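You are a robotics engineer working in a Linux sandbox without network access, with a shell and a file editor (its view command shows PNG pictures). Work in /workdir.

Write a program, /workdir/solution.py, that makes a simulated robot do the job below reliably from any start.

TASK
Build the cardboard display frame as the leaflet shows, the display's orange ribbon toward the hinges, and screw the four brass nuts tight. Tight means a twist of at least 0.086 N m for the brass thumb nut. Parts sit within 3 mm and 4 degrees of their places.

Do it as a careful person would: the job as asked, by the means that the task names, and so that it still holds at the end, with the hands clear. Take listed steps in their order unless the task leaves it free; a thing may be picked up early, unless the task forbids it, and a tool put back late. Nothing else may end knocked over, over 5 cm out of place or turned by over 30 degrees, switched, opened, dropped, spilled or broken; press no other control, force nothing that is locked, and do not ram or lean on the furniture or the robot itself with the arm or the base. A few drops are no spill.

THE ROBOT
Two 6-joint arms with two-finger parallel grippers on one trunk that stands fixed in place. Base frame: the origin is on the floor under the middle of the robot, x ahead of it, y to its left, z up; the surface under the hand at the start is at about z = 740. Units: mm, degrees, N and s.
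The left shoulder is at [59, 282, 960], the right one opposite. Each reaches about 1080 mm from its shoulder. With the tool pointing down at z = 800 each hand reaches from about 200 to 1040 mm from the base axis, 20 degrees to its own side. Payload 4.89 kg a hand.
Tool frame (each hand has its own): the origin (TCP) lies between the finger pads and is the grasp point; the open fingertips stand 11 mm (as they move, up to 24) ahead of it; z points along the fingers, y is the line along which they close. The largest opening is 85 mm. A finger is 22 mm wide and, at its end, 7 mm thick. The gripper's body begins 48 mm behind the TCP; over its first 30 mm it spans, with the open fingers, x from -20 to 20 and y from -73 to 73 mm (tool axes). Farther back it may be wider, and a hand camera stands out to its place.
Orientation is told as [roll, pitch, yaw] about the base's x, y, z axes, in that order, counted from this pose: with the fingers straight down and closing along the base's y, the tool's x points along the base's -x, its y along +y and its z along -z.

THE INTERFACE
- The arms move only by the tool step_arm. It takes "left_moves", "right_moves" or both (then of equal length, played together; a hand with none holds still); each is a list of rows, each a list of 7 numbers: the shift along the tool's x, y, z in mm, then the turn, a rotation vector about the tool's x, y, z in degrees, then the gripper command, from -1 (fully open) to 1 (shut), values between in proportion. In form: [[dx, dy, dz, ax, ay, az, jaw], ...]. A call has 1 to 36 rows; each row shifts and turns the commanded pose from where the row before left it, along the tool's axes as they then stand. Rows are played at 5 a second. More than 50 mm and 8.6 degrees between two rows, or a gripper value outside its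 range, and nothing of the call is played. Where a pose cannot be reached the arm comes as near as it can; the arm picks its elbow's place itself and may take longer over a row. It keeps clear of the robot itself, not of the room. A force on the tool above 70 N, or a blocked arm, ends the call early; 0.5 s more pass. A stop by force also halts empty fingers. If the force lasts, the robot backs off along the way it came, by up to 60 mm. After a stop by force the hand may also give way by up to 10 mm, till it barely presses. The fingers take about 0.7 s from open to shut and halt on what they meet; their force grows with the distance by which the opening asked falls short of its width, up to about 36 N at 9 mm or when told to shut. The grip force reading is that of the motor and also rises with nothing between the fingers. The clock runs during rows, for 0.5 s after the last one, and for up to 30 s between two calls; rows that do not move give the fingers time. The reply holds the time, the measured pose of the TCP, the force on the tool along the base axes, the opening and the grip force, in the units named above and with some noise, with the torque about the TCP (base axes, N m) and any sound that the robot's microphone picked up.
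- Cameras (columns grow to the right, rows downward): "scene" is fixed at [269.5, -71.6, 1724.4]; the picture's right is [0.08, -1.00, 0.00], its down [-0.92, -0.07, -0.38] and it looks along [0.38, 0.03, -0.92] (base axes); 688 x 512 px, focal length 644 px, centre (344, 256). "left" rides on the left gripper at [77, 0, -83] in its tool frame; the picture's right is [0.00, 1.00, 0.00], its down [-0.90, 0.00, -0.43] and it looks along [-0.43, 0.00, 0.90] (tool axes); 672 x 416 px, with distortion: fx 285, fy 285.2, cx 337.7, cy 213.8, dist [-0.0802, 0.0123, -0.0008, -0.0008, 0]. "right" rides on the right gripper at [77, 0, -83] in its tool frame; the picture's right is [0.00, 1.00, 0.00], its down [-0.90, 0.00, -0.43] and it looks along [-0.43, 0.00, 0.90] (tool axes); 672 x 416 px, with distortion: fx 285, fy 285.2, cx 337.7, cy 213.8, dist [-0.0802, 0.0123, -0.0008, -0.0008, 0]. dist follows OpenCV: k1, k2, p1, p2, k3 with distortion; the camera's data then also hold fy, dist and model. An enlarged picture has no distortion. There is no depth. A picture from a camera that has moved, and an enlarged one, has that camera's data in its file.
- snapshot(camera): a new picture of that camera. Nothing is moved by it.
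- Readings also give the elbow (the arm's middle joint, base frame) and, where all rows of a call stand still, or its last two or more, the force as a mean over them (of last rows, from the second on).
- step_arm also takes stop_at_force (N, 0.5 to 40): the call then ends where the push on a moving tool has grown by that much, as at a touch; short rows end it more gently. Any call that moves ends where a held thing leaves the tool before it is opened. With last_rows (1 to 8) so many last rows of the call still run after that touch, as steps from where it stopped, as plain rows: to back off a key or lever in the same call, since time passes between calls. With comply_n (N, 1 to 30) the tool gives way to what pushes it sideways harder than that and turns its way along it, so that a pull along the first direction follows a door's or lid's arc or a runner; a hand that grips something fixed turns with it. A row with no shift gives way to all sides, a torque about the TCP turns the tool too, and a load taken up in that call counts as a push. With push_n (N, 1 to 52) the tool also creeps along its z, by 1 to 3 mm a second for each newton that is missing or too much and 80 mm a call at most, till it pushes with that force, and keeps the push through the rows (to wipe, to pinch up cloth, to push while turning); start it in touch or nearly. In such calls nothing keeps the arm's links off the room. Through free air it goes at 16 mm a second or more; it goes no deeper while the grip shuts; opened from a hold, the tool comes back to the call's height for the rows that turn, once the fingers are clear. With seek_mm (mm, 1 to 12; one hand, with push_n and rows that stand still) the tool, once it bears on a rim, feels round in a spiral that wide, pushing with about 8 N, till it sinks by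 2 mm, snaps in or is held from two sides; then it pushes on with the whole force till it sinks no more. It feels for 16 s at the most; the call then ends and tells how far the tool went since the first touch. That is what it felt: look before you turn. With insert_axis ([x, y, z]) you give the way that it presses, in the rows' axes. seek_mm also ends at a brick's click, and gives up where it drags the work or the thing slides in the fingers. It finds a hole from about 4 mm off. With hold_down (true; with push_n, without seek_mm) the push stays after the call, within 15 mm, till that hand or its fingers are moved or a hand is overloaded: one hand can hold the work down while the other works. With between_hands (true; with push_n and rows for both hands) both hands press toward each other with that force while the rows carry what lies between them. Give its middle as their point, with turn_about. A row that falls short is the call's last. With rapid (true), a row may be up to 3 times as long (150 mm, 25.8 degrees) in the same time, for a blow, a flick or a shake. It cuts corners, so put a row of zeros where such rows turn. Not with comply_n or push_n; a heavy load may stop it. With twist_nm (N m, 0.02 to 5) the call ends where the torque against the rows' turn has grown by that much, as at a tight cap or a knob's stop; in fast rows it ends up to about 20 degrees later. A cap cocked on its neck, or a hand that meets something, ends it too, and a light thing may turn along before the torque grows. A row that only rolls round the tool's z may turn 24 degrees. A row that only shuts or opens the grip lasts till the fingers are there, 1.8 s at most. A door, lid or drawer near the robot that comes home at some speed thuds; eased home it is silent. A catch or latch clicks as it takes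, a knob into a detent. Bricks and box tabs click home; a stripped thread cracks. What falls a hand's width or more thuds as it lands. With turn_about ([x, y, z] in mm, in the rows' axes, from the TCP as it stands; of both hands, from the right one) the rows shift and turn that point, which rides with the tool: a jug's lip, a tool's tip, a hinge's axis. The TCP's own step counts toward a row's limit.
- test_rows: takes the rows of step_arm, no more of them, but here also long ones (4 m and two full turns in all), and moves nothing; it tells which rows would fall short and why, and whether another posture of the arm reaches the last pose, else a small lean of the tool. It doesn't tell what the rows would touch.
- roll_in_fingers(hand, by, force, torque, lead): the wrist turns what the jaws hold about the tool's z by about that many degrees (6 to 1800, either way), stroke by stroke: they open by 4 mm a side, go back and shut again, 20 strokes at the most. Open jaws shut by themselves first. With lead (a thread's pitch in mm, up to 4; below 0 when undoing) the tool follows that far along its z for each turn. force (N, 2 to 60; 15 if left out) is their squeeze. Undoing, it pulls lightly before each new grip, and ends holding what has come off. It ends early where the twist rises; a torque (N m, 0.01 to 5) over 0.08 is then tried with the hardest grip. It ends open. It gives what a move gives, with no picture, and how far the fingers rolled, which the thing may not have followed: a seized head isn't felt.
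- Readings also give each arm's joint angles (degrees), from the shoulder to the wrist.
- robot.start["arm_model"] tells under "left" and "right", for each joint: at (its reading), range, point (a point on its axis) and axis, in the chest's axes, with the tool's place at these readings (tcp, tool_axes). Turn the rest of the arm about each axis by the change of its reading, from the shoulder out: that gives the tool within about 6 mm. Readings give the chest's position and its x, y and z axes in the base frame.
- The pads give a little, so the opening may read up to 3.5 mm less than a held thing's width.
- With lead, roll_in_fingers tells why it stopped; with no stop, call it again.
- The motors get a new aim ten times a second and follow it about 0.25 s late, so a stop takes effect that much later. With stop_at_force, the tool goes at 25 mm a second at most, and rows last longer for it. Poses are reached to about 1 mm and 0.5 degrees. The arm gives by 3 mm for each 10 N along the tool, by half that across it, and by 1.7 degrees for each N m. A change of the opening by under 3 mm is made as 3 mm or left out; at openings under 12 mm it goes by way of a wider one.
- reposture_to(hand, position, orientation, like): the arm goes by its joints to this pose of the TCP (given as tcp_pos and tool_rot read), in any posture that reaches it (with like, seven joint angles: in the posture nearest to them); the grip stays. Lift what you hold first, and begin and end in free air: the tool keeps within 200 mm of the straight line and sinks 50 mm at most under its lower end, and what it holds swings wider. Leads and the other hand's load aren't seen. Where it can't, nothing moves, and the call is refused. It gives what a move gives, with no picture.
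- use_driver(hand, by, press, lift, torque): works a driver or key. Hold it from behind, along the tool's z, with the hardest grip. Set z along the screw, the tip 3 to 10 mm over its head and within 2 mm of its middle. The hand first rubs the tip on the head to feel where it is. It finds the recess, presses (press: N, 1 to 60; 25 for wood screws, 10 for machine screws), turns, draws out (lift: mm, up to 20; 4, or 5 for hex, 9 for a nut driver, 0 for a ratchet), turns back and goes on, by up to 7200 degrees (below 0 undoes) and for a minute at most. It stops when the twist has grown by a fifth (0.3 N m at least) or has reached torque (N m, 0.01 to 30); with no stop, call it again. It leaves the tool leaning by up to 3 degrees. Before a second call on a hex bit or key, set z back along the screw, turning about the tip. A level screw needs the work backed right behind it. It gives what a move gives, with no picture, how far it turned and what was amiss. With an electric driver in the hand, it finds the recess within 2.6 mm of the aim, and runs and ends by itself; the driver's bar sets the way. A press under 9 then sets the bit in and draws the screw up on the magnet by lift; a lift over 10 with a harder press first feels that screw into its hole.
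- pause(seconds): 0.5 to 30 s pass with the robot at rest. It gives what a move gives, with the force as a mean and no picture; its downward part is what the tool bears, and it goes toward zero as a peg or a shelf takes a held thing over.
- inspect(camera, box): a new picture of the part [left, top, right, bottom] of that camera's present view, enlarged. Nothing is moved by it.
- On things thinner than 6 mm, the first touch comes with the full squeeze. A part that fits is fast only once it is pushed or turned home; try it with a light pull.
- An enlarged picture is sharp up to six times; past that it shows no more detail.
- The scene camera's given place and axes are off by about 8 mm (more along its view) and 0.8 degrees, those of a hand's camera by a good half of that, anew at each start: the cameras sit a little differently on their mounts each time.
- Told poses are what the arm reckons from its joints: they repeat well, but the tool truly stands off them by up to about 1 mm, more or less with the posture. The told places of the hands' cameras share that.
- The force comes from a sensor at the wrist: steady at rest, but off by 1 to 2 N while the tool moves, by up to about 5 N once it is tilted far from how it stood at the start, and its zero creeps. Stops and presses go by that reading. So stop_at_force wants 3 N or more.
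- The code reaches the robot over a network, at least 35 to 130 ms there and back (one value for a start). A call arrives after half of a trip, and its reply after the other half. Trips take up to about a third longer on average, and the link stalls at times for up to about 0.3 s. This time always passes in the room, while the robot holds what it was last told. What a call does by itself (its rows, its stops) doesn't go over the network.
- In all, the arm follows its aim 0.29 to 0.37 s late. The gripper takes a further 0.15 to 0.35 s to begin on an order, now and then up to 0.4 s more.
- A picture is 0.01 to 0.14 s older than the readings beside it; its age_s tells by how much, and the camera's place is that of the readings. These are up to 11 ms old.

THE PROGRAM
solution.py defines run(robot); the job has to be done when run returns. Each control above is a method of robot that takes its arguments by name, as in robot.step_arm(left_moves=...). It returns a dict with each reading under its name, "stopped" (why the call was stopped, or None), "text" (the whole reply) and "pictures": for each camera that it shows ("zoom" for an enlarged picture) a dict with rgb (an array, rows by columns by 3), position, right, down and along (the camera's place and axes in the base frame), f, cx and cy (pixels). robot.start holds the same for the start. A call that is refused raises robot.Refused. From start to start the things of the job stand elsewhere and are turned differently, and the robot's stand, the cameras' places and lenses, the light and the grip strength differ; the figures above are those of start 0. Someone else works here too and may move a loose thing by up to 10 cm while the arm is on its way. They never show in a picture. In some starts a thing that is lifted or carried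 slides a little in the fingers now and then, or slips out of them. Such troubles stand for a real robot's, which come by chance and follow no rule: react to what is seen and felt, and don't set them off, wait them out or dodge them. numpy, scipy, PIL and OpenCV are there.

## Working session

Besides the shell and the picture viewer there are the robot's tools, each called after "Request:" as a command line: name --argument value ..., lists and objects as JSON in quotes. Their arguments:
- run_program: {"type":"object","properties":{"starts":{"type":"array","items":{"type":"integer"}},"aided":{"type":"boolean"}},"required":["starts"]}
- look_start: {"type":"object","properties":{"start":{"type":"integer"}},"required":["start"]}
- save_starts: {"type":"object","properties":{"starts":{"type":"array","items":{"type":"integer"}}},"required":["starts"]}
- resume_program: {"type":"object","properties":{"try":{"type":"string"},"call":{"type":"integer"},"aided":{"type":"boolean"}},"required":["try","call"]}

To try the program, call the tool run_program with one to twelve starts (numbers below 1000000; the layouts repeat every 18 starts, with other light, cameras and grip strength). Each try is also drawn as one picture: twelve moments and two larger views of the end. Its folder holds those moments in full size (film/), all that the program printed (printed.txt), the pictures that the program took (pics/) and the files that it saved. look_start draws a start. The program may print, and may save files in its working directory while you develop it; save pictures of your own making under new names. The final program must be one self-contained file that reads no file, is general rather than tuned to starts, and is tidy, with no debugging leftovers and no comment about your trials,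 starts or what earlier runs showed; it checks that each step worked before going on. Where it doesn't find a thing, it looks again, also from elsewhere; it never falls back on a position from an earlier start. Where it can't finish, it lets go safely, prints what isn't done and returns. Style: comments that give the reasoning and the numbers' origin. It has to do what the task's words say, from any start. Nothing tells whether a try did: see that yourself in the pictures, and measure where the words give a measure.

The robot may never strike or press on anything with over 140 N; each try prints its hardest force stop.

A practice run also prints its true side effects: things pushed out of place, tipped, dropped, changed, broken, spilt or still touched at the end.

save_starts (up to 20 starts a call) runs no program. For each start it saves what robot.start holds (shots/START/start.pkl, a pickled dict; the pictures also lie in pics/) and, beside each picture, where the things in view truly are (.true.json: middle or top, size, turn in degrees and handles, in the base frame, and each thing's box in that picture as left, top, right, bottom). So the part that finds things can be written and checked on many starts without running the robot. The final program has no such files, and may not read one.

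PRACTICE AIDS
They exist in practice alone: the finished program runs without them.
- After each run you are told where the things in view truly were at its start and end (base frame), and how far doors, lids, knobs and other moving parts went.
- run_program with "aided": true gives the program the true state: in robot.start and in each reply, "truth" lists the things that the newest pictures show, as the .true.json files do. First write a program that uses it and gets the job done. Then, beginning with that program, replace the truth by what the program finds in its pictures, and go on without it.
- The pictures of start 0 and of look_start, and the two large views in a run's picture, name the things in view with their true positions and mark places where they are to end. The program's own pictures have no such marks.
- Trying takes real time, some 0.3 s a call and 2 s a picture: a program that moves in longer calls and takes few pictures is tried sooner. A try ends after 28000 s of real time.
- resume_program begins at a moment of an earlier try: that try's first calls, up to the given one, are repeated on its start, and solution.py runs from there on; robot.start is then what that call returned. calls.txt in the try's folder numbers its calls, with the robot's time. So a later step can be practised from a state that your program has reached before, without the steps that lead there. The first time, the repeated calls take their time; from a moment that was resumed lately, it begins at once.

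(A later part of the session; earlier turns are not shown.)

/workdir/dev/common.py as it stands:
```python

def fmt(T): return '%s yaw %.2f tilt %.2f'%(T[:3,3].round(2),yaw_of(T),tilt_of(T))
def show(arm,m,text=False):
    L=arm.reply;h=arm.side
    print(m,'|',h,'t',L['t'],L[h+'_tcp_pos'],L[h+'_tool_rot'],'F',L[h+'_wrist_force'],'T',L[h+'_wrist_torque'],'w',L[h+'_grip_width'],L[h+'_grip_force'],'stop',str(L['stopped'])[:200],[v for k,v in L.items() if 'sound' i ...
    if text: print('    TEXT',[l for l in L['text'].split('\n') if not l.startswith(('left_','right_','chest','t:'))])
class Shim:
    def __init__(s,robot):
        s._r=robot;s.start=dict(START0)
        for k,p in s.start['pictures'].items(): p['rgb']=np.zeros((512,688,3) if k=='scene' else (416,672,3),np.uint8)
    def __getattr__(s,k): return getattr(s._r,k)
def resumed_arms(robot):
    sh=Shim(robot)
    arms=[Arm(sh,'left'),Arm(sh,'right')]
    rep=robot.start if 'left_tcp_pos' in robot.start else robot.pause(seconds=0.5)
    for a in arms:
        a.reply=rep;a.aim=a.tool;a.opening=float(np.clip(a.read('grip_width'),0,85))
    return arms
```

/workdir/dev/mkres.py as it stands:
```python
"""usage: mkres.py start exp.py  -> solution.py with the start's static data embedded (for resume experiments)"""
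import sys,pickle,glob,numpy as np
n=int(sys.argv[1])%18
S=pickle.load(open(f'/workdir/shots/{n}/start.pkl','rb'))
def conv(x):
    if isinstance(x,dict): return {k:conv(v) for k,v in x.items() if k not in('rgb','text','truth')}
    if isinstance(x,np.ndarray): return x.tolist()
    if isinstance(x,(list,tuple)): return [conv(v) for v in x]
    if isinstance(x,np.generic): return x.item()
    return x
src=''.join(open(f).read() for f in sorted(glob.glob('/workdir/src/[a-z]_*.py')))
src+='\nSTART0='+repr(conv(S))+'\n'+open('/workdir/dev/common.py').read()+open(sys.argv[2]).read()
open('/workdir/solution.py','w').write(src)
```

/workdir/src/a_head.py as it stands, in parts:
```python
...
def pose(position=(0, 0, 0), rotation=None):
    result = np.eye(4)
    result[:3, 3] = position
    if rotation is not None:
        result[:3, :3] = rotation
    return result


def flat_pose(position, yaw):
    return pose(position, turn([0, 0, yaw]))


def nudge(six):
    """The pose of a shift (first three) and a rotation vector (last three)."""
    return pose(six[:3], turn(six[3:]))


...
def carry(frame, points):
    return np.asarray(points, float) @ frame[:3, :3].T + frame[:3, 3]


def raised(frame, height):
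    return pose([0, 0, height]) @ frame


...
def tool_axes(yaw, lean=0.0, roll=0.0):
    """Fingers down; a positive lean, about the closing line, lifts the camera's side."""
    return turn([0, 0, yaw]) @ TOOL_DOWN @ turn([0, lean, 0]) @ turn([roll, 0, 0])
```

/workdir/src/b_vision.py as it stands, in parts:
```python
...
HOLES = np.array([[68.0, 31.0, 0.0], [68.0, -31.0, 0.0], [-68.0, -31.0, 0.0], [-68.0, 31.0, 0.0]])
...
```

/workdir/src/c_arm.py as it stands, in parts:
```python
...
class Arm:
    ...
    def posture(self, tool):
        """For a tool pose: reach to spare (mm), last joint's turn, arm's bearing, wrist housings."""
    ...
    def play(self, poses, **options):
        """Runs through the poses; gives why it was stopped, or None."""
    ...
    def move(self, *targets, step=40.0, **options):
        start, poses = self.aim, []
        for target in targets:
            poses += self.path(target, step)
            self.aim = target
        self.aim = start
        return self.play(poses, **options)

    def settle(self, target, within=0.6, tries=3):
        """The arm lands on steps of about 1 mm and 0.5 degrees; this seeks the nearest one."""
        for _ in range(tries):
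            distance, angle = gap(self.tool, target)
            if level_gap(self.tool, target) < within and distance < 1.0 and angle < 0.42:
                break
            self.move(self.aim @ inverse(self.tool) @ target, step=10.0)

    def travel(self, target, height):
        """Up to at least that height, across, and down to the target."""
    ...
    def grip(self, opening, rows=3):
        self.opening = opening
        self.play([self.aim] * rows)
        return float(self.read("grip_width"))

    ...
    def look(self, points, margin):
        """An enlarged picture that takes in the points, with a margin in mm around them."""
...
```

Request:
resume_program --try "007_start4" --call 229 --aided true

```text
start 4: the program ran to its end; ended at 373 s after 16 calls; force stops 0; side effects: frame sheet is still touched; picture: runs/009_start4/film.png
truly, at the start (base frame, mm): oak back plate middle [628.0, -64.0, 756.0], turned -44.0 degrees; brown spacer sheet middle [426.0, -8.0, 754.0], turned -47.0 degrees; brown spacer sheet middle [837.0, -128.0, 754.0], turned -41.0 degrees; white frame sheet middle [766.0, -211.0, 754.0], turned -42.0 degrees; white frame sheet middle [509.0, 65.0, 754.0], turned -47.0 degrees; green bezel sheet middle [591.0, 138.0, 754.0], turned -48.0 degrees; display panel middle [725.0, 6.0, 747.0], turned -54.0 degrees; brass thumb nut middle [479.0, -165.0, 746.0], turned -100.0 degrees; brass thumb nut middle [394.0, -105.0, 746.0], turned -57.0 degrees; brass thumb nut middle [712.0, -272.0, 746.0], turned -60.0 degrees; brass thumb nut middle [624.0, -311.0, 746.0], turned -87.0 degrees; sheet rest middle [509.0, 65.0, 746.0], turned -48.0 degrees; frame leaflet middle [826.0, 136.0, 873.0], turned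 -46.0 degrees; mailer left front ear middle [833.0, -496.0, 741.0], turned to -0.0 degrees (shut 90.0, open 0.0); mailer left inner wall middle [839.0, -379.0, 741.0], turned to 0.0 degrees (shut 90.0, open 0.0); mailer left wall top middle [863.0, -403.0, 741.0], turned to 0.0 degrees (shut 90.0, open 0.0)
truly, at the end (base frame, mm): oak back plate middle [629.0, -66.0, 756.0], turned -44.0 degrees; brown spacer sheet middle [623.0, -71.0, 749.0], turned -44.0 degrees; brown spacer sheet middle [623.0, -71.0, 752.0], turned -44.0 degrees; white frame sheet middle [623.0, -71.0, 760.0], turned -44.0 degrees; white frame sheet middle [623.0, -71.0, 756.0], turned -44.0 degrees; green bezel sheet middle [623.0, -71.0, 763.0], turned -45.0 degrees; display panel middle [623.0, -71.0, 754.0], turned -44.0 degrees; brass thumb nut middle [479.0, -165.0, 746.0], turned -100.0 degrees; brass thumb nut middle [394.0, -105.0, 746.0], turned -57.0 degrees; brass thumb nut middle [651.0, -142.0, 771.0], turned 66.0 degrees; brass thumb nut middle [624.0, -311.0, 746.0], turned -87.0 degrees; sheet rest middle [509.0, 65.0, 746.0], turned -48.0 degrees; peg strip middle [552.0, -148.0, 747.0], turned -45.0 degrees; sheet rest middle [801.0, -170.0, 746.0], turned -40.0 degrees; computer box middle [902.0, -280.0, 748.0], turned -42.0 degrees; frame leaflet middle [826.0, 136.0, 873.0], turned -46.0 degrees
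truly, parts that move: mailer left front ear turns from 90 (shut) to 0 (open) degrees: -0 at the start, -0 to -0 on the way, -0 at the end; mailer left inner wall turns from 90 (shut) to 0 (open) degrees: 0 at the start, 0 to 0 on the way, 0 at the end; mailer left wall top turns from 90 (shut) to 0 (open) degrees: 0 at the start, 0 to 0 on the way, 0 at the end
3, 968.02224933],
       [381.76630384, 125.48850682, 905.89880534],
       [437.45365709, 247.30591054, 905.89880534]]))
L over | left t 219.5 [565.3, -14.8, 797.7] [0.0, 39.9, 136.3] F [-1.6, 0.1, 0.4] T [0.0, -0.12, 0.1] w 0.0 23.8 stop None []
    TEXT ["left joints allow a turn about the tool's z of: [340.0, -10.0]"]
L touch | left t 221.6 [565.3, -14.6, 789.6] [0.0, 39.9, 136.3] F [-1.3, 0.1, 1.1] T [-0.07, -0.17, 0.07] w 0.0 21.9 stop stopped in row 7 (left hand): the force on the tool changed by as much as was asked; the commanded pose now lies on the row's line, as far along as the tool got []
    TEXT ["left joints allow a turn about the tool's z of: [340.0, -10.0]", "stopped in row 7 (left hand): the force on the tool changed by as much as was asked; the commanded pose now lies on the row's line, as far along as the tool got"]
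L push | left t 223.9 [565.2, -14.6, 789.3] [-0.1, 40.3, 136.2] F [-2.3, 0.5, 9.5] T [-0.03, -0.15, 0.08] w 0.0 22.2 stop None []
    TEXT ["left joints allow a turn about the tool's z of: [340.0, -10.0]"]
    [('oak back ', [630.0, -65.0, 756.0], -43.0), ('brass thu', [652.0, -140.0, 776.0], 31.0)]
roll | right t 287.5 [651.6, -141.6, 797.0] [-0.1, 0.7, -134.8] F [0.0, -1.0, 0.7] T [0.13, -0.01, 0.0] w 24.8 0.0 stop None []
    TEXT ['fingers rolled: 1080.0', 'strokes: 7']
L | left t 287.5 [565.6, -14.7, 789.7] [-0.1, 40.3, 136.2] F [-2.2, 0.1, 10.1] T [-0.05, -0.2, 0.1] w 0.0 22.1 stop None []
    [('oak back ', [629.0, -66.0, 756.0], -44.0), ('brass thu', [652.0, -141.0, 773.0], 30.0)]
roll | right t 348.9 [650.7, -141.7, 796.9] [0.7, 0.4, -134.9] F [-0.1, 0.1, 0.8] T [-0.04, -0.03, 0.0] w 24.8 0.0 stop None []
    TEXT ['fingers rolled: 900.0', 'strokes: 6']
L | left t 348.9 [565.8, -14.9, 789.7] [-0.1, 40.4, 136.2] F [-1.5, -0.1, 9.7] T [-0.1, -0.23, 0.09] w 0.0 22.0 stop None []
    [('oak back ', [629.0, -66.0, 756.0], -44.0), ('brass thu', [651.0, -141.0, 771.0], -150.0)]
roll | right t 373.0 [650.3, -141.8, 797.8] [0.3, -0.7, -39.7] F [-0.2, -0.8, 0.9] T [0.1, -0.03, 0.0] w 24.8 0.1 stop the twist at the wrist rose to the torque asked for []
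    TEXT ['fingers rolled: 129.0', 'strokes: 3', 'stopped: the twist at the wrist rose to the torque asked for']
L | left t 373.0 [565.7, -14.8, 789.7] [-0.1, 40.3, 136.2] F [-1.7, 0.2, 9.8] T [-0.1, -0.23, 0.08] w 0.0 22.3 stop the twist at the wrist rose to the torque asked for []
    [('oak back ', [629.0, -66.0, 756.0], -44.0), ('brass thu', [651.0, -142.0, 771.0], 66.0)]
```

```bash
cd /workdir; cat runs/009_start4/printed.txt | cut -c1-330
```

```text
(np.float64(269.12103682813245), np.float64(-142.50699543418), np.float64(13.49300456581998), array([[ 652.14441118, -140.24198548, 1045.63965   ],
       [ 554.92792666, -163.56904519, 1045.63965   ],
       [ 586.1813514 , -293.81898324, 1045.63965   ]]))
over | right t 212.2 [652.2, -140.1, 803.6] [0.0, 0.2, 45.8] F [-0.9, -0.4, 1.0] T [0.04, -0.12, 0.0] w 15.6 18.8 stop None []
    TEXT ["right joints allow a turn about the tool's z of: [200.0, -140.0]"]
touch | right t 214.6 [652.6, -140.8, 797.7] [0.0, 0.2, 45.8] F [0.6, -0.3, 1.0] T [0.03, 0.08, 0.01] w 15.6 18.6 stop stopped in row 9 (right hand): the force on the tool changed by as much as was asked; the commanded pose now lies on the row's line, as far along as the tool got []
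    TEXT ["right joints allow a turn about the tool's z of: [200.0, -140.0]", "stopped in row 9 (right hand): the force on the tool changed by as much as was asked; the commanded pose now lies on the row's line, as far along as the tool got"]
-43.7 [-0.46471432  0.44409065 -0.76604444] (np.float64(48.4740035532775), np.float64(8.781278934808453), np.float64(-32.29913991150926), array([[ 700.3311964 , -143.41142736,  968.02224933],
       [ 635.04952032, -102.14343648, 1031.54866666],
       [ 706.62024621,   11.07401958, 1031.54866666]]))
136.3 [ 0.46471432 -0.44409065 -0.76604444] (np.float64(218.65648592189814), np.float64(-165.11699502333403), np.float64(-24.566936834314806), array([[453.03714034,  92.90790563, 968.02224933],
       [381.76630384, 125.48850682, 905.89880534],
       [437.45365709, 247.30591054, 905.89880534]]))
L over | left t 219.5 [565.3, -14.8, 797.7] [0.0, 39.9, 136.3] F [-1.6, 0.1, 0.4] T [0.0, -0.12, 0.1] w 0.0 23.8 stop None []
    TEXT ["left joints allow a turn about the tool's z of: [340.0, -10.0]"]
L touch | left t 221.6 [565.3, -14.6, 789.6] [0.0, 39.9, 136.3] F [-1.3, 0.1, 1.1] T [-0.07, -0.17, 0.07] w 0.0 21.9 stop stopped in row 7 (left hand): the force on the tool changed by as much as was asked; the commanded pose now lies on the row's line, as far along as the tool got []
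    TEXT ["left joints allow a turn about the tool's z of: [340.0, -10.0]", "stopped in row 7 (left hand): the force on the tool changed by as much as was asked; the commanded pose now lies on the row's line, as far along as the tool got"]
L push | left t 223.9 [565.2, -14.6, 789.3] [-0.1, 40.3, 136.2] F [-2.3, 0.5, 9.5] T [-0.03, -0.15, 0.08] w 0.0 22.2 stop None []
    TEXT ["left joints allow a turn about the tool's z of: [340.0, -10.0]"]
    [('oak back ', [630.0, -65.0, 756.0], -43.0), ('brass thu', [652.0, -140.0, 776.0], 31.0)]
roll | right t 287.5 [651.6, -141.6, 797.0] [-0.1, 0.7, -134.8] F [0.0, -1.0, 0.7] T [0.13, -0.01, 0.0] w 24.8 0.0 stop None []
    TEXT ['fingers rolled: 1080.0', 'strokes: 7']
L | left t 287.5 [565.6, -14.7, 789.7] [-0.1, 40.3, 136.2] F [-2.2, 0.1, 10.1] T [-0.05, -0.2, 0.1] w 0.0 22.1 stop None []
    [('oak back ', [629.0, -66.0, 756.0], -44.0), ('brass thu', [652.0, -141.0, 773.0], 30.0)]
roll | right t 348.9 [650.7, -141.7, 796.9] [0.7, 0.4, -134.9] F [-0.1, 0.1, 0.8] T [-0.04, -0.03, 0.0] w 24.8 0.0 stop None []
    TEXT ['fingers rolled: 900.0', 'strokes: 6']
L | left t 348.9 [565.8, -14.9, 789.7] [-0.1, 40.4, 136.2] F [-1.5, -0.1, 9.7] T [-0.1, -0.23, 0.09] w 0.0 22.0 stop None []
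    [('oak back ', [629.0, -66.0, 756.0], -44.0), ('brass thu', [651.0, -141.0, 771.0], -150.0)]
roll | right t 373.0 [650.3, -141.8, 797.8] [0.3, -0.7, -39.7] F [-0.2, -0.8, 0.9] T [0.1, -0.03, 0.0] w 24.8 0.1 stop the twist at the wrist rose to the torque asked for []
    TEXT ['fingers rolled: 129.0', 'strokes: 3', 'stopped: the twist at the wrist rose to the torque asked for']
L | left t 373.0 [565.7, -14.8, 789.7] [-0.1, 40.3, 136.2] F [-1.7, 0.2, 9.8] T [-0.1, -0.23, 0.08] w 0.0 22.3 stop the twist at the wrist rose to the torque asked for []
    [('oak back ', [629.0, -66.0, 756.0], -44.0), ('brass thu', [651.0, -142.0, 771.0], 66.0)]
```

```bash
cd /workdir; cat > dev/e7.py <<'EOF'
def tru(robot,arm,s):
    r=robot.inspect(camera=arm.side,box=[200,100,480,300])
    print('   ',[ (t['name'][:9],t['centre'],t['yaw']) for t in r.get('truth',[]) if ('nut' in t['name'] and abs(t['centre'][0]-s[0])<20 and abs(t['centre'][1]-s[1])<20) or 'oak' in t['name']])
def jaw(w): return 1-2*w/85
def run(robot):
    L,R=resumed_arms(robot)
    R.correction=nudge(np.array([-2.41,-5.58,-5.23,-0.3,-0.47,0.15]))
    arm=R;arm.opening=10
    plate=flat_pose([624.4,-70.85,746.2],-43.7)
    s=carry(plate,HOLES[1])
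    bottom=768.4-740  # TCP above nut bottom
    T=pose(s+[0,0,26+bottom+3],tool_axes(0))
    b=arm.posture(T)[2]
    T=pose(s+[0,0,26+bottom+3],tool_axes(b+156))
    arm.travel(T,830);arm.settle(T);show(arm,'over',True);arm.look([s+[0,0,30]],20)
    arm.move(raised(arm.aim,-9),step=1,stop_at_force=4);show(arm,'touch',True)
    L.opening=0
    tip=carry(plate,[-66,0,18])
    for yaw,roll in ((46.3,45),(46.3,-45),(-133.7,45),(-133.7,-45)):
        ax=tool_axes(yaw,0,roll);print(yaw,roll,ax[:,2],L.posture(pose(tip-24*ax[:,2],ax)))
        if ax[:,2]@plate[:3,0]>0 and yaw>0: A=ax
    ax=A
    H=pose(tip-24.3*ax[:,2]+[0,0,5+8],ax)
    L.travel(H,900);show(L,'L over',True);L.look([tip],60);robot.snapshot(camera='scene')
    L.move(raised(L.aim,-15),step=2,stop_at_force=4);show(L,'L touch',True)
    L.play([L.aim]*5,push_n=10,hold_down=True,insert_axis=[float(v) for v in -ax[2]]);show(L,'L push',True)
    L.look([tip],60)
    tru(robot,R,s)
    for k in range(9):
        rows=[[0,0,0,0,0,0,jaw(11)]]*(0 if k==0 else 4)+[[0,0,0.8*24/360,0,0,24,jaw(11)]]*13
        arm.reply=robot.step_arm(right_moves=rows,twist_nm=0.05);show(arm,'turn')
        if arm.reply['stopped']: break
        rows=[[0,0,0,0,0,0,jaw(26)]]*4+[[0,0,0,0,0,-24,jaw(26)]]*13
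        arm.reply=robot.step_arm(right_moves=rows);show(arm,'back')
        tru(robot,R,s)
    show(arm,'stop',True);tru(robot,R,s)
    arm.reply=robot.step_arm(right_moves=[[0,0,0,0,0,0,jaw(26)]]*4);show(arm,'open')
    arm.aim=arm.tool;arm.opening=26
    arm.move(pose(arm.aim[:3,3],tool_axes(b+100)))
    arm.reply=robot.step_arm(right_moves=[[0,0,0,0,0,0,1]]*5);show(arm,'shut');tru(robot,R,s)
    for k in range(22):
        arm.reply=robot.step_arm(right_moves=[[0,0,0,0,0,4 if k<12 else 8,1]]+[[0,0,0,0,0,0,1]]*2);show(arm,'step');tru(robot,R,s)
EOF
python dev/mkres.py 4 dev/e7.py
```

```text
(no output)
```

Request:
resume_program --try "007_start4" --call 229 --aided true

```text
start 4: the program ran to its end; ended at 291 s after 69 calls; force stops 0; side effects: frame sheet is still touched; frame back nut is still touched; picture: runs/010_start4/film.png
truly, at the start (base frame, mm): oak back plate middle [628.0, -64.0, 756.0], turned -44.0 degrees; brown spacer sheet middle [426.0, -8.0, 754.0], turned -47.0 degrees; brown spacer sheet middle [837.0, -128.0, 754.0], turned -41.0 degrees; white frame sheet middle [766.0, -211.0, 754.0], turned -42.0 degrees; white frame sheet middle [509.0, 65.0, 754.0], turned -47.0 degrees; green bezel sheet middle [591.0, 138.0, 754.0], turned -48.0 degrees; display panel middle [725.0, 6.0, 747.0], turned -54.0 degrees; brass thumb nut middle [479.0, -165.0, 746.0], turned -100.0 degrees; brass thumb nut middle [394.0, -105.0, 746.0], turned -57.0 degrees; brass thumb nut middle [712.0, -272.0, 746.0], turned -60.0 degrees; brass thumb nut middle [624.0, -311.0, 746.0], turned -87.0 degrees; sheet rest middle [509.0, 65.0, 746.0], turned -48.0 degrees; frame leaflet middle [826.0, 136.0, 873.0], turned -46.0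 degrees; mailer left front ear middle [833.0, -496.0, 741.0], turned to -0.0 degrees (shut 90.0, open 0.0); mailer left inner wall middle [839.0, -379.0, 741.0], turned to 0.0 degrees (shut 90.0, open 0.0); mailer left wall top middle [863.0, -403.0, 741.0], turned to 0.0 degrees (shut 90.0, open 0.0)
truly, at the end (base frame, mm): oak back plate middle [630.0, -65.0, 756.0], turned -43.0 degrees; brown spacer sheet middle [625.0, -71.0, 749.0], turned -43.0 degrees; brown spacer sheet middle [625.0, -71.0, 753.0], turned -43.0 degrees; white frame sheet middle [625.0, -71.0, 760.0], turned -43.0 degrees; white frame sheet middle [624.0, -70.0, 756.0], turned -43.0 degrees; green bezel sheet middle [625.0, -71.0, 763.0], turned -43.0 degrees; display panel middle [625.0, -72.0, 754.0], turned -43.0 degrees; brass thumb nut middle [479.0, -165.0, 746.0], turned -100.0 degrees; brass thumb nut middle [394.0, -105.0, 746.0], turned -57.0 degrees; brass thumb nut middle [653.0, -140.0, 774.0], turned 108.0 degrees; brass thumb nut middle [624.0, -311.0, 746.0], turned -87.0 degrees; sheet rest middle [509.0, 65.0, 746.0], turned -48.0 degrees; peg strip middle [552.0, -148.0, 747.0], turned -45.0 degrees; sheet rest middle [801.0, -170.0, 746.0], turned -40.0 degrees; computer box middle [902.0, -280.0, 748.0], turned -42.0 degrees; frame leaflet middle [826.0, 136.0, 873.0], turned -46.0 degrees
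truly, parts that move: mailer left front ear turns from 90 (shut) to 0 (open) degrees: -0 at the start, -0 to -0 on the way, -0 at the end; mailer left inner wall turns from 90 (shut) to 0 (open) degrees: 0 at the start, 0 to 0 on the way, 0 at the end; mailer left wall top turns from 90 (shut) to 0 (open) degrees: 0 at the start, 0 to 0 on the way, 0 at the end
s thu', [652.0, -140.0, 773.0], -168.0)]
step | right t 277.3 [652.7, -140.6, 793.2] [0.0, -0.2, 65.7] F [0.8, 0.0, 1.1] T [-0.03, -0.01, -0.02] w 16.0 31.8 stop None []
    [('oak back ', [630.0, -65.0, 756.0], -43.0), ('brass thu', [653.0, -140.0, 773.0], -172.0)]
step | right t 278.6 [652.5, -140.7, 793.1] [0.1, -0.2, 57.6] F [0.2, 0.0, 1.2] T [-0.03, -0.02, -0.01] w 16.0 32.1 stop None []
    [('oak back ', [630.0, -65.0, 756.0], -43.0), ('brass thu', [653.0, -140.0, 773.0], -180.0)]
step | right t 280.0 [652.3, -140.7, 793.1] [0.1, -0.2, 49.7] F [0.2, -0.1, 0.5] T [0.01, 0.0, 0.0] w 16.0 31.6 stop None []
    [('oak back ', [630.0, -65.0, 756.0], -43.0), ('brass thu', [653.0, -140.0, 773.0], 172.0)]
step | right t 281.3 [652.2, -140.7, 793.1] [0.1, -0.2, 41.9] F [0.6, 0.0, 0.3] T [0.01, 0.04, -0.01] w 16.0 31.6 stop None []
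    [('oak back ', [630.0, -65.0, 756.0], -43.0), ('brass thu', [653.0, -140.0, 773.0], 165.0)]
step | right t 282.6 [652.0, -140.8, 793.1] [0.1, -0.2, 33.9] F [0.2, -0.5, 1.7] T [0.07, -0.02, 0.01] w 16.0 31.9 stop None []
    [('oak back ', [630.0, -65.0, 756.0], -43.0), ('brass thu', [653.0, -140.0, 773.0], 157.0)]
step | right t 284.0 [652.1, -140.6, 793.1] [0.1, -0.2, 25.7] F [-2.4, 0.3, 0.5] T [0.1, -0.03, 0.01] w 16.0 31.9 stop None []
    [('oak back ', [630.0, -65.0, 756.0], -43.0), ('brass thu', [653.0, -140.0, 773.0], 148.0)]
step | right t 285.3 [652.2, -140.6, 793.1] [0.2, 0.0, 17.6] F [0.4, -0.8, 0.4] T [0.13, 0.03, -0.01] w 16.0 32.1 stop None []
    [('oak back ', [630.0, -65.0, 756.0], -43.0), ('brass thu', [653.0, -140.0, 773.0], 140.0)]
step | right t 286.7 [652.2, -140.5, 793.1] [0.2, 0.0, 9.4] F [-2.5, 0.0, 1.4] T [0.12, -0.02, 0.01] w 16.0 31.8 stop None []
    [('oak back ', [630.0, -65.0, 756.0], -43.0), ('brass thu', [653.0, -140.0, 773.0], 132.0)]
step | right t 288.0 [652.2, -140.4, 793.1] [0.2, 0.0, 1.5] F [-0.1, -0.2, -0.1] T [0.04, -0.02, -0.01] w 16.0 31.5 stop None []
    [('oak back ', [630.0, -65.0, 756.0], -43.0), ('brass thu', [653.0, -140.0, 773.0], 124.0)]
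step | right t 289.3 [652.5, -140.3, 793.1] [0.2, 0.1, -6.2] F [-2.5, 1.5, 0.3] T [-0.01, -0.01, 0.02] w 16.0 32.1 stop None []
    [('oak back ', [630.0, -65.0, 756.0], -43.0), ('brass thu', [653.0, -140.0, 773.0], 117.0)]
step | right t 290.7 [652.3, -140.0, 793.8] [0.1, 0.0, -14.5] F [-0.2, 0.6, 1.3] T [-0.04, 0.0, 0.0] w 16.0 32.1 stop None []
    [('oak back ', [630.0, -65.0, 756.0], -43.0), ('brass thu', [653.0, -140.0, 774.0], 108.0)]
```

```bash
cd /workdir; cat runs/010_start4/printed.txt | cut -c1-250
```

```text
over | right t 215.2 [651.9, -140.2, 803.8] [0.2, -0.3, 169.4] F [0.2, 0.2, 0.7] T [-0.03, 0.03, 0.0] w 15.6 18.8 stop None []
    TEXT ["right joints allow a turn about the tool's z of: [330.0, -20.0]"]
touch | right t 217.9 [652.3, -140.8, 797.6] [0.2, -0.3, 169.4] F [0.1, -0.5, 1.4] T [0.01, 0.01, 0.0] w 15.6 18.6 stop stopped in row 10 (right hand): the force on the tool changed by as much as was asked; the commanded pose now lies on the row's li
    TEXT ["right joints allow a turn about the tool's z of: [330.0, -20.0]", "stopped in row 10 (right hand): the force on the tool changed by as much as was asked; the commanded pose now lies on the row's line, as far along as the tool got"]
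46.3 45 [ 0.51121497 -0.48852764 -0.70710678] (np.float64(210.10972959219384), np.float64(-75.71178434309681), np.float64(-23.892563954189725), array([[440.66466414, 104.73130069, 952.34064373],
       [374.07241034, 134.23058655, 883.81609433],
       [428.32214531, 256.69497899, 883.81609433]]))
46.3 -45 [-0.51121497  0.48852764 -0.70710678] (np.float64(26.190912811012822), np.float64(-82.04756127909566), np.float64(-32.5246782582553), array([[ 712.7036726 , -155.23482243,  952.34064373],
       [ 652.51431518, -116.85351652, 1022.37254085],
       [ 724.53015312,   -3.91866696, 1022.37254085]]))
-133.7 45 [-0.51121497  0.48852764 -0.70710678] (np.float64(26.19091281101271), np.float64(97.95243872090433), np.float64(-32.524678258255285), array([[ 712.7036726 , -155.23482243,  952.34064373],
       [ 652.51431518, -116.85351652, 1022.37254085],
       [ 724.53015312,   -3.91866696, 1022.37254085]]))
-133.7 -45 [ 0.51121497 -0.48852764 -0.70710678] (np.float64(210.10972959219384), np.float64(104.28821565690316), np.float64(-23.89256395418974), array([[440.66466414, 104.73130069, 952.34064373],
       [374.07241034, 134.23058655, 883.81609433],
       [428.32214531, 256.69497899, 883.81609433]]))
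L over | left t 221.7 [564.1, -13.8, 794.7] [-44.9, -0.1, 46.1] F [-2.2, 0.1, 0.6] T [0.0, -0.15, 0.14] w 0.0 23.7 stop None []
    TEXT ["left joints allow a turn about the tool's z of: [250.0, -100.0]"]
L touch | left t 224.2 [564.0, -13.8, 784.5] [-44.9, 0.0, 46.1] F [-1.2, 0.0, 1.4] T [-0.06, -0.15, 0.09] w 0.0 23.4 stop stopped in row 8 (left hand): the force on the tool changed by as much as was asked; the commanded pose now lies on the row's li
    TEXT ["left joints allow a turn about the tool's z of: [250.0, -100.0]", "stopped in row 8 (left hand): the force on the tool changed by as much as was asked; the commanded pose now lies on the row's line, as far along as the tool got"]
L push | left t 225.8 [563.5, -13.8, 784.0] [-45.4, -0.1, 46.1] F [-2.7, 1.0, 10.8] T [-0.16, -0.22, 0.1] w 0.0 24.0 stop None []
    TEXT ["left joints allow a turn about the tool's z of: [250.0, -100.0]"]
    [('oak back ', [630.0, -65.0, 756.0], -43.0), ('brass thu', [652.0, -140.0, 776.0], 154.0)]
turn | right t 230.0 [652.3, -140.4, 796.7] [-0.1, -0.1, -142.6] F [0.1, -0.8, 2.4] T [0.06, -0.01, 0.01] w 15.6 18.8 stop None []
back | right t 234.5 [652.3, -140.0, 796.5] [0.2, -0.1, 169.4] F [-0.6, -0.2, 0.6] T [0.03, -0.09, 0.0] w 26.0 0.2 stop None []
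    [('oak back ', [630.0, -65.0, 756.0], -43.0), ('brass thu', [652.0, -140.0, 775.0], -158.0)]
turn | right t 239.4 [652.3, -140.4, 796.1] [-0.2, -0.5, -142.7] F [0.4, -0.4, 2.9] T [0.04, -0.04, 0.02] w 16.0 20.1 stop None []
back | right t 243.7 [652.9, -140.1, 794.9] [0.0, -0.4, 169.6] F [0.0, -0.3, 0.5] T [0.03, -0.02, 0.01] w 26.0 0.1 stop None []
    [('oak back ', [630.0, -65.0, 756.0], -43.0), ('brass thu', [652.0, -140.0, 774.0], -110.0)]
turn | right t 249.1 [652.7, -140.0, 794.4] [-0.1, -0.5, -142.6] F [1.2, -0.1, 3.3] T [0.06, 0.0, 0.03] w 15.6 18.4 stop None []
back | right t 253.5 [652.4, -140.1, 794.0] [0.3, -0.3, 169.5] F [0.8, 0.0, 0.6] T [0.0, 0.1, -0.01] w 26.0 0.0 stop None []
    [('oak back ', [630.0, -65.0, 756.0], -43.0), ('brass thu', [653.0, -140.0, 773.0], -64.0)]
turn | right t 256.4 [652.6, -140.5, 793.6] [0.4, 0.1, 108.9] F [0.8, -0.4, 0.4] T [0.02, 0.04, -0.01] w 16.0 18.4 stop stopped in row 9 (right hand): the torque grew by the amount asked; the commanded pose is now the measured one []
stop | right t 256.4 [652.6, -140.5, 793.6] [0.4, 0.1, 108.9] F [0.8, -0.4, 0.4] T [0.02, 0.04, -0.01] w 16.0 18.4 stop stopped in row 9 (right hand): the torque grew by the amount asked; the commanded pose is now the measured one []
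    TEXT ["right joints allow a turn about the tool's z of: [270.0, -80.0]", 'stopped in row 9 (right hand): the torque grew by the amount asked; the commanded pose is now the measured one']
    [('oak back ', [630.0, -65.0, 756.0], -43.0), ('brass thu', [652.0, -140.0, 773.0], -124.0)]
open | right t 258.3 [652.5, -140.5, 793.8] [0.3, 0.1, 109.3] F [0.5, -0.3, 0.3] T [0.04, 0.08, 0.0] w 26.0 0.0 stop None []
shut | right t 261.3 [652.9, -140.8, 793.3] [0.1, -0.3, 113.6] F [-0.2, -0.4, 1.4] T [0.01, -0.02, 0.01] w 16.0 31.9 stop None []
    [('oak back ', [630.0, -65.0, 756.0], -43.0), ('brass thu', [653.0, -140.0, 773.0], -124.0)]
step | right t 262.6 [652.8, -140.8, 793.3] [0.1, -0.3, 109.7] F [0.0, -0.7, 0.8] T [0.04, -0.03, -0.01] w 16.0 31.5 stop None []
    [('oak back ', [630.0, -65.0, 756.0], -43.0), ('brass thu', [653.0, -140.0, 773.0], -128.0)]
step | right t 264.0 [652.7, -140.9, 793.3] [0.1, -0.3, 105.5] F [0.7, -0.6, 0.0] T [0.05, 0.06, 0.01] w 16.0 31.8 stop None []
    [('oak back ', [630.0, -65.0, 756.0], -43.0), ('brass thu', [653.0, -140.0, 773.0], -132.0)]
step | right t 265.3 [652.6, -140.9, 793.3] [0.1, -0.3, 101.5] F [0.1, -0.3, 0.9] T [0.0, -0.05, 0.0] w 16.0 31.5 stop None []
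    [('oak back ', [630.0, -65.0, 756.0], -43.0), ('brass thu', [653.0, -140.0, 773.0], -136.0)]
step | right t 266.6 [652.5, -140.9, 793.3] [0.1, -0.3, 97.7] F [0.6, 0.0, 0.5] T [-0.05, 0.04, 0.0] w 16.0 31.8 stop None []
    [('oak back ', [630.0, -65.0, 756.0], -43.0), ('brass thu', [652.0, -140.0, 773.0], -140.0)]
step | right t 268.0 [652.4, -141.0, 793.2] [0.1, -0.3, 93.5] F [0.6, -0.5, 1.1] T [0.03, 0.05, 0.01] w 16.0 31.9 stop None []
    [('oak back ', [630.0, -65.0, 756.0], -43.0), ('brass thu', [652.0, -140.0, 773.0], -144.0)]
step | right t 269.3 [652.5, -140.9, 793.3] [0.1, -0.2, 89.7] F [1.0, -0.8, 0.1] T [0.04, 0.05, -0.01] w 16.0 32.4 stop None []
    [('oak back ', [630.0, -65.0, 756.0], -43.0), ('brass thu', [653.0, -140.0, 773.0], -148.0)]
step | right t 270.6 [652.4, -140.9, 793.3] [0.1, -0.2, 85.8] F [0.3, -0.1, 0.9] T [-0.03, 0.0, 0.01] w 16.0 31.9 stop None []
    [('oak back ', [630.0, -65.0, 756.0], -43.0), ('brass thu', [652.0, -140.0, 773.0], -152.0)]
step | right t 272.0 [652.3, -141.0, 793.2] [0.1, -0.2, 81.5] F [0.7, -0.3, 0.4] T [0.01, 0.05, -0.01] w 16.0 31.9 stop None []
    [('oak back ', [630.0, -65.0, 756.0], -43.0), ('brass thu', [652.0, -140.0, 773.0], -156.0)]
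step | right t 273.3 [652.4, -140.8, 793.3] [0.0, -0.2, 77.6] F [0.9, -0.6, 1.2] T [0.0, 0.03, -0.03] w 16.0 31.7 stop None []
    [('oak back ', [630.0, -65.0, 756.0], -43.0), ('brass thu', [653.0, -140.0, 773.0], -160.0)]
step | right t 274.6 [652.2, -140.9, 793.2] [0.0, -0.2, 73.6] F [0.4, -0.5, 1.3] T [0.01, -0.01, 0.02] w 16.0 31.5 stop None []
    [('oak back ', [630.0, -65.0, 756.0], -43.0), ('brass thu', [652.0, -140.0, 773.0], -164.0)]
step | right t 276.0 [652.1, -140.9, 793.2] [0.0, -0.2, 69.6] F [0.5, -0.2, 0.9] T [0.0, 0.02, 0.0] w 16.0 32.3 stop None []
    [('oak back ', [630.0, -65.0, 756.0], -43.0), ('brass thu', [652.0, -140.0, 773.0], -168.0)]
step | right t 277.3 [652.7, -140.6, 793.2] [0.0, -0.2, 65.7] F [0.8, 0.0, 1.1] T [-0.03, -0.01, -0.02] w 16.0 31.8 stop None []
    [('oak back ', [630.0, -65.0, 756.0], -43.0), ('brass thu', [653.0, -140.0, 773.0], -172.0)]
step | right t 278.6 [652.5, -140.7, 793.1] [0.1, -0.2, 57.6] F [0.2, 0.0, 1.2] T [-0.03, -0.02, -0.01] w 16.0 32.1 stop None []
    [('oak back ', [630.0, -65.0, 756.0], -43.0), ('brass thu', [653.0, -140.0, 773.0], -180.0)]
step | right t 280.0 [652.3, -140.7, 793.1] [0.1, -0.2, 49.7] F [0.2, -0.1, 0.5] T [0.01, 0.0, 0.0] w 16.0 31.6 stop None []
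    [('oak back ', [630.0, -65.0, 756.0], -43.0), ('brass thu', [653.0, -140.0, 773.0], 172.0)]
step | right t 281.3 [652.2, -140.7, 793.1] [0.1, -0.2, 41.9] F [0.6, 0.0, 0.3] T [0.01, 0.04, -0.01] w 16.0 31.6 stop None []
    [('oak back ', [630.0, -65.0, 756.0], -43.0), ('brass thu', [653.0, -140.0, 773.0], 165.0)]
step | right t 282.6 [652.0, -140.8, 793.1] [0.1, -0.2, 33.9] F [0.2, -0.5, 1.7] T [0.07, -0.02, 0.01] w 16.0 31.9 stop None []
    [('oak back ', [630.0, -65.0, 756.0], -43.0), ('brass thu', [653.0, -140.0, 773.0], 157.0)]
step | right t 284.0 [652.1, -140.6, 793.1] [0.1, -0.2, 25.7] F [-2.4, 0.3, 0.5] T [0.1, -0.03, 0.01] w 16.0 31.9 stop None []
    [('oak back ', [630.0, -65.0, 756.0], -43.0), ('brass thu', [653.0, -140.0, 773.0], 148.0)]
step | right t 285.3 [652.2, -140.6, 793.1] [0.2, 0.0, 17.6] F [0.4, -0.8, 0.4] T [0.13, 0.03, -0.01] w 16.0 32.1 stop None []
    [('oak back ', [630.0, -65.0, 756.0], -43.0), ('brass thu', [653.0, -140.0, 773.0], 140.0)]
step | right t 286.7 [652.2, -140.5, 793.1] [0.2, 0.0, 9.4] F [-2.5, 0.0, 1.4] T [0.12, -0.02, 0.01] w 16.0 31.8 stop None []
    [('oak back ', [630.0, -65.0, 756.0], -43.0), ('brass thu', [653.0, -140.0, 773.0], 132.0)]
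step | right t 288.0 [652.2, -140.4, 793.1] [0.2, 0.0, 1.5] F [-0.1, -0.2, -0.1] T [0.04, -0.02, -0.01] w 16.0 31.5 stop None []
    [('oak back ', [630.0, -65.0, 756.0], -43.0), ('brass thu', [653.0, -140.0, 773.0], 124.0)]
step | right t 289.3 [652.5, -140.3, 793.1] [0.2, 0.1, -6.2] F [-2.5, 1.5, 0.3] T [-0.01, -0.01, 0.02] w 16.0 32.1 stop None []
    [('oak back ', [630.0, -65.0, 756.0], -43.0), ('brass thu', [653.0, -140.0, 773.0], 117.0)]
step | right t 290.7 [652.3, -140.0, 793.8] [0.1, 0.0, -14.5] F [-0.2, 0.6, 1.3] T [-0.04, 0.0, 0.0] w 16.0 32.1 stop None []
    [('oak back ', [630.0, -65.0, 756.0], -43.0), ('brass thu', [653.0, -140.0, 774.0], 108.0)]
```

```bash
cd /workdir; tail -2 runs/010_start4/calls.txt; cat > dev/e8.py <<'EOF'
def tru(robot,arm,s):
    r=robot.inspect(camera=arm.side,box=[200,100,480,300])
    print('   ',[ (t['name'][:9],t['centre'],t['yaw']) for t in r.get('truth',[]) if ('nut' in t['name'] and abs(t['centre'][0]-s[0])<20 and abs(t['centre'][1]-s[1])<20) or 'oak' in t['name']])
def jaw(w): return 1-2*w/85
def run(robot):
    L,R=resumed_arms(robot)
    arm=R
    plate=flat_pose([624.4,-70.85,746.2],-43.7)
    s=carry(plate,HOLES[1])
    b=13.5
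    arm.grip(26,4)
    arm.move(pose(arm.aim[:3,3],tool_axes(b+156)))
    for k in range(9):
        rows=[[0,0,0,0,0,0,jaw(11)]]*4+[[0,0,0.8*24/360,0,0,24,jaw(11)]]*13
        arm.reply=robot.step_arm(right_moves=rows,twist_nm=0.09);show(arm,'turn')
        if arm.reply['stopped']: break
        rows=[[0,0,0,0,0,0,jaw(26)]]*4+[[0,0,0,0,0,-24,jaw(26)]]*13
        arm.reply=robot.step_arm(right_moves=rows);show(arm,'back')
        tru(robot,R,s)
    show(arm,'stop',True);tru(robot,R,s)
    arm.reply=robot.step_arm(right_moves=[[0,0,0,0,0,0,jaw(26)]]*4);show(arm,'open')
    arm.aim=arm.tool;arm.opening=26
    arm.move(pose(arm.aim[:3,3],tool_axes(b+150)))
    arm.reply=robot.step_arm(right_moves=[[0,0,0,0,0,0,1]]*5);show(arm,'shut');tru(robot,R,s)
    for k in range(26):
        arm.reply=robot.step_arm(right_moves=[[0,0,0,0,0,3 if k<10 else 8,1]]+[[0,0,0,0,0,0,1]]*2);show(arm,'step',k==25);tru(robot,R,s)
EOF
python dev/mkres.py 4 dev/e8.py
```

```text
297 290.7 s step_arm
298 290.7 s inspect
```

Request:
resume_program --try "010_start4" --call 298 --aided true

```text
start 4: the program ran to its end; ended at 369 s after 69 calls; force stops 0; side effects: frame sheet is still touched; frame back nut is still touched; picture: runs/011_start4/film.png
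truly, at the start (base frame, mm): oak back plate middle [628.0, -64.0, 756.0], turned -44.0 degrees; brown spacer sheet middle [426.0, -8.0, 754.0], turned -47.0 degrees; brown spacer sheet middle [837.0, -128.0, 754.0], turned -41.0 degrees; white frame sheet middle [766.0, -211.0, 754.0], turned -42.0 degrees; white frame sheet middle [509.0, 65.0, 754.0], turned -47.0 degrees; green bezel sheet middle [591.0, 138.0, 754.0], turned -48.0 degrees; display panel middle [725.0, 6.0, 747.0], turned -54.0 degrees; brass thumb nut middle [479.0, -165.0, 746.0], turned -100.0 degrees; brass thumb nut middle [394.0, -105.0, 746.0], turned -57.0 degrees; brass thumb nut middle [712.0, -272.0, 746.0], turned -60.0 degrees; brass thumb nut middle [624.0, -311.0, 746.0], turned -87.0 degrees; sheet rest middle [509.0, 65.0, 746.0], turned -48.0 degrees; frame leaflet middle [826.0, 136.0, 873.0], turned -46.0 degrees; mailer left front ear middle [833.0, -496.0, 741.0], turned to -0.0 degrees (shut 90.0, open 0.0); mailer left inner wall middle [839.0, -379.0, 741.0], turned to 0.0 degrees (shut 90.0, open 0.0); mailer left wall top middle [863.0, -403.0, 741.0], turned to 0.0 degrees (shut 90.0, open 0.0)
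truly, at the end (base frame, mm): oak back plate middle [630.0, -66.0, 756.0], turned -44.0 degrees; brown spacer sheet middle [625.0, -72.0, 749.0], turned -44.0 degrees; brown spacer sheet middle [625.0, -72.0, 753.0], turned -44.0 degrees; white frame sheet middle [625.0, -72.0, 760.0], turned -44.0 degrees; white frame sheet middle [624.0, -71.0, 756.0], turned -44.0 degrees; green bezel sheet middle [625.0, -72.0, 763.0], turned -44.0 degrees; display panel middle [625.0, -73.0, 754.0], turned -44.0 degrees; brass thumb nut middle [479.0, -165.0, 746.0], turned -100.0 degrees; brass thumb nut middle [394.0, -105.0, 746.0], turned -57.0 degrees; brass thumb nut middle [652.0, -141.0, 771.0], turned 94.0 degrees; brass thumb nut middle [624.0, -311.0, 746.0], turned -87.0 degrees; sheet rest middle [509.0, 65.0, 746.0], turned -48.0 degrees; peg strip middle [552.0, -148.0, 747.0], turned -45.0 degrees; sheet rest middle [801.0, -170.0, 746.0], turned -40.0 degrees; computer box middle [902.0, -280.0, 748.0], turned -42.0 degrees; frame leaflet middle [826.0, 136.0, 873.0], turned -46.0 degrees
truly, parts that move: mailer left front ear turns from 90 (shut) to 0 (open) degrees: -0 at the start, -0 to -0 on the way, -0 at the end; mailer left inner wall turns from 90 (shut) to 0 (open) degrees: 0 at the start, 0 to 0 on the way, 0 at the end; mailer left wall top turns from 90 (shut) to 0 (open) degrees: 0 at the start, 0 to 0 on the way, 0 at the end
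9.8, 789.5] [0.1, -0.2, 85.9] F [-2.1, 1.3, 0.8] T [0.1, 0.0, 0.09] w 15.1 31.4 stop None []
    [('oak back ', [630.0, -66.0, 756.0], -44.0), ('brass thu', [652.0, -141.0, 771.0], 131.0)]
step | right t 357.3 [652.4, -139.8, 789.8] [0.1, 0.0, 77.6] F [-2.4, 0.7, 0.7] T [0.12, -0.1, 0.09] w 15.6 31.7 stop None []
    [('oak back ', [630.0, -66.0, 756.0], -44.0), ('brass thu', [652.0, -141.0, 771.0], 127.0)]
step | right t 358.6 [652.2, -140.4, 789.3] [0.2, -0.2, 69.8] F [-2.0, 1.0, 0.5] T [0.08, 0.0, 0.08] w 15.6 32.0 stop None []
    [('oak back ', [630.0, -67.0, 756.0], -44.0), ('brass thu', [652.0, -142.0, 771.0], 121.0)]
step | right t 359.9 [652.5, -140.4, 789.3] [0.3, -0.2, 61.9] F [-2.0, 1.0, 0.8] T [0.03, 0.05, 0.1] w 15.6 31.8 stop None []
    [('oak back ', [630.0, -67.0, 756.0], -44.0), ('brass thu', [652.0, -142.0, 771.0], 115.0)]
step | right t 361.3 [652.2, -140.5, 789.6] [0.1, -0.1, 53.8] F [-1.0, 0.0, 0.8] T [-0.14, -0.07, 0.11] w 16.0 31.9 stop None []
    [('oak back ', [630.0, -67.0, 756.0], -45.0), ('brass thu', [651.0, -142.0, 771.0], 109.0)]
step | right t 362.6 [652.2, -141.1, 789.6] [0.0, -0.2, 45.7] F [-0.6, -1.1, 0.3] T [-0.02, -0.1, 0.12] w 16.0 31.5 stop None []
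    [('oak back ', [630.0, -67.0, 756.0], -45.0), ('brass thu', [650.0, -143.0, 771.0], 102.0)]
step | right t 363.9 [652.5, -141.2, 789.6] [0.0, 0.1, 37.7] F [-0.4, -2.9, 0.8] T [-0.01, -0.05, 0.14] w 16.0 31.8 stop None []
    [('oak back ', [630.0, -67.0, 756.0], -45.0), ('brass thu', [651.0, -142.0, 771.0], 100.0)]
step | right t 365.3 [652.8, -141.1, 790.0] [-0.1, 0.2, 30.0] F [-0.4, -2.7, 0.3] T [-0.09, 0.06, 0.17] w 15.6 32.0 stop None []
    [('oak back ', [630.0, -67.0, 756.0], -45.0), ('brass thu', [651.0, -142.0, 772.0], 99.0)]
step | right t 366.6 [652.7, -141.5, 789.9] [0.0, 0.1, 21.9] F [0.1, -3.8, 0.7] T [0.02, 0.08, 0.13] w 15.6 31.3 stop None []
    [('oak back ', [630.0, -66.0, 756.0], -44.0), ('brass thu', [651.0, -142.0, 771.0], 98.0)]
step | right t 367.9 [652.8, -141.4, 790.1] [-0.1, 0.1, 13.9] F [-0.7, -3.8, 0.4] T [0.06, -0.01, 0.15] w 15.6 32.1 stop None []
    [('oak back ', [630.0, -66.0, 756.0], -44.0), ('brass thu', [651.0, -141.0, 771.0], 95.0)]
step | right t 369.3 [652.8, -141.4, 790.1] [-0.2, 0.1, 5.7] F [-0.6, -2.5, 0.3] T [-0.04, 0.01, 0.12] w 16.0 31.6 stop None []
    TEXT ["right joints allow a turn about the tool's z of: [160.0, -180.0]"]
    [('oak back ', [630.0, -66.0, 756.0], -44.0), ('brass thu', [652.0, -141.0, 771.0], 94.0)]
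```

```bash
cd /workdir; cat runs/011_start4/printed.txt | cut -c1-250 | head -40
```

```text
turn | right t 303.0 [652.7, -140.5, 793.4] [-0.2, 0.1, -142.5] F [-0.2, 0.2, 3.5] T [-0.02, -0.1, 0.01] w 16.0 20.1 stop None []
back | right t 307.5 [652.3, -140.6, 792.2] [0.1, 0.0, 169.7] F [0.4, 0.0, 1.1] T [0.0, 0.06, 0.0] w 26.0 0.0 stop None []
    [('oak back ', [630.0, -65.0, 756.0], -43.0), ('brass thu', [653.0, -140.0, 772.0], 156.0)]
turn | right t 312.0 [652.3, -140.6, 791.5] [-0.1, 0.1, -142.2] F [0.8, -0.9, 0.8] T [0.11, 0.1, 0.0] w 15.6 18.1 stop None []
back | right t 316.5 [652.2, -140.9, 790.7] [0.1, -0.1, 169.7] F [-0.2, -0.3, 0.3] T [0.03, -0.02, 0.01] w 26.0 0.0 stop None []
    [('oak back ', [630.0, -65.0, 756.0], -43.0), ('brass thu', [653.0, -140.0, 772.0], -157.0)]
turn | right t 321.0 [652.3, -140.9, 789.9] [-0.2, 0.1, -142.4] F [0.2, 0.0, 0.7] T [-0.04, 0.01, 0.01] w 16.0 17.8 stop None []
back | right t 325.5 [652.8, -140.6, 789.8] [0.1, 0.0, 169.8] F [0.3, -0.7, 0.6] T [0.08, 0.04, 0.0] w 26.0 0.0 stop None []
    [('oak back ', [630.0, -65.0, 756.0], -43.0), ('brass thu', [653.0, -140.0, 771.0], -109.0)]
turn | right t 328.2 [652.8, -141.2, 789.7] [0.0, 0.0, 102.4] F [1.0, -1.7, 1.3] T [0.08, -0.16, -0.09] w 15.6 18.8 stop stopped in row 9 (right hand): the torque grew by the amount asked; the commanded pose is now the measured one []
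stop | right t 328.2 [652.8, -141.2, 789.7] [0.0, 0.0, 102.4] F [1.0, -1.7, 1.3] T [0.08, -0.16, -0.09] w 15.6 18.8 stop stopped in row 9 (right hand): the torque grew by the amount asked; the commanded pose is now the measured one []
    TEXT ["right joints allow a turn about the tool's z of: [260.0, -80.0]", 'stopped in row 9 (right hand): the torque grew by the amount asked; the commanded pose is now the measured one']
    [('oak back ', [630.0, -65.0, 756.0], -43.0), ('brass thu', [653.0, -140.0, 771.0], 178.0)]
open | right t 330.1 [652.6, -141.2, 790.0] [0.0, 0.1, 102.8] F [-0.3, -0.6, 1.5] T [0.06, -0.04, -0.01] w 25.7 0.1 stop None []
shut | right t 334.5 [652.5, -140.3, 790.1] [-0.1, 0.1, 163.5] F [-1.2, 1.8, 0.3] T [0.1, -0.03, 0.0] w 15.1 32.0 stop None []
    [('oak back ', [631.0, -65.0, 756.0], -43.0), ('brass thu', [654.0, -140.0, 771.0], 179.0)]
step | right t 335.8 [652.3, -140.4, 790.2] [-0.1, 0.1, 160.6] F [0.3, -0.4, 0.6] T [0.05, 0.03, 0.04] w 15.1 31.5 stop None []
    [('oak back ', [631.0, -65.0, 756.0], -43.0), ('brass thu', [654.0, -140.0, 771.0], 176.0)]
step | right t 337.2 [652.4, -140.3, 790.1] [-0.1, 0.0, 157.7] F [-2.1, 1.2, 0.4] T [-0.03, 0.06, 0.05] w 15.6 31.6 stop None []
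    [('oak back ', [631.0, -65.0, 756.0], -43.0), ('brass thu', [654.0, -140.0, 771.0], 173.0)]
step | right t 338.5 [652.3, -140.3, 790.2] [-0.1, 0.0, 154.7] F [-0.1, -0.2, -0.2] T [0.03, -0.02, 0.04] w 15.6 32.1 stop None []
    [('oak back ', [631.0, -65.0, 756.0], -43.0), ('brass thu', [654.0, -140.0, 771.0], 170.0)]
step | right t 339.8 [652.5, -140.2, 790.1] [-0.1, -0.1, 151.5] F [-2.2, 0.5, 0.3] T [0.09, 0.05, 0.05] w 15.6 31.7 stop None []
    [('oak back ', [631.0, -65.0, 756.0], -43.0), ('brass thu', [654.0, -140.0, 771.0], 167.0)]
step | right t 341.2 [652.1, -140.7, 790.1] [-0.1, -0.1, 148.8] F [-0.6, 2.4, 0.7] T [-0.01, 0.01, 0.04] w 15.6 32.7 stop None []
    [('oak back ', [631.0, -66.0, 756.0], -43.0), ('brass thu', [653.0, -141.0, 771.0], 165.0)]
step | right t 342.6 [652.3, -140.6, 790.1] [-0.1, -0.2, 145.7] F [-2.8, 1.6, 0.9] T [0.02, -0.01, 0.05] w 15.6 31.5 stop None []
    [('oak back ', [631.0, -66.0, 756.0], -43.0), ('brass thu', [653.0, -141.0, 771.0], 162.0)]
step | right t 343.9 [652.2, -140.6, 790.1] [-0.1, -0.2, 142.7] F [0.1, -0.1, 1.0] T [0.02, 0.05, 0.04] w 15.6 31.9 stop None []
    [('oak back ', [631.0, -66.0, 756.0], -43.0), ('brass thu', [653.0, -141.0, 771.0], 159.0)]
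step | right t 345.2 [652.5, -140.6, 790.1] [0.0, -0.3, 139.6] F [-2.4, 1.0, 1.4] T [0.0, 0.0, 0.05] w 15.6 31.8 stop None []
    [('oak back ', [631.0, -66.0, 756.0], -43.0), ('brass thu', [653.0, -141.0, 771.0], 157.0)]
step | right t 346.6 [652.4, -140.6, 790.1] [-0.1, -0.3, 136.6] F [0.2, -0.3, 0.4] T [0.02, 0.05, 0.05] w 15.6 31.6 stop None []
    [('oak back ', [631.0, -66.0, 756.0], -43.0), ('brass thu', [653.0, -141.0, 771.0], 154.0)]
step | right t 347.9 [652.2, -140.7, 790.2] [-0.1, -0.2, 133.6] F [0.2, -0.8, 1.2] T [0.08, 0.01, 0.05] w 15.6 32.1 stop None []
    [('oak back ', [630.0, -66.0, 756.0], -44.0), ('brass thu', [653.0, -141.0, 771.0], 151.0)]
step | right t 349.2 [652.4, -140.7, 790.2] [0.0, -0.3, 125.8] F [-0.6, -0.2, 0.6] T [0.04, 0.0, 0.05] w 15.6 32.0 stop None []
    [('oak back ', [630.0, -66.0, 756.0], -44.0), ('brass thu', [653.0, -141.0, 771.0], 145.0)]
step | right t 350.6 [652.2, -140.8, 790.2] [0.0, -0.3, 117.6] F [0.2, -0.7, 0.6] T [0.09, -0.01, 0.06] w 15.6 31.3 stop None []
    [('oak back ', [630.0, -66.0, 756.0], -44.0), ('brass thu', [653.0, -141.0, 771.0], 137.0)]
```

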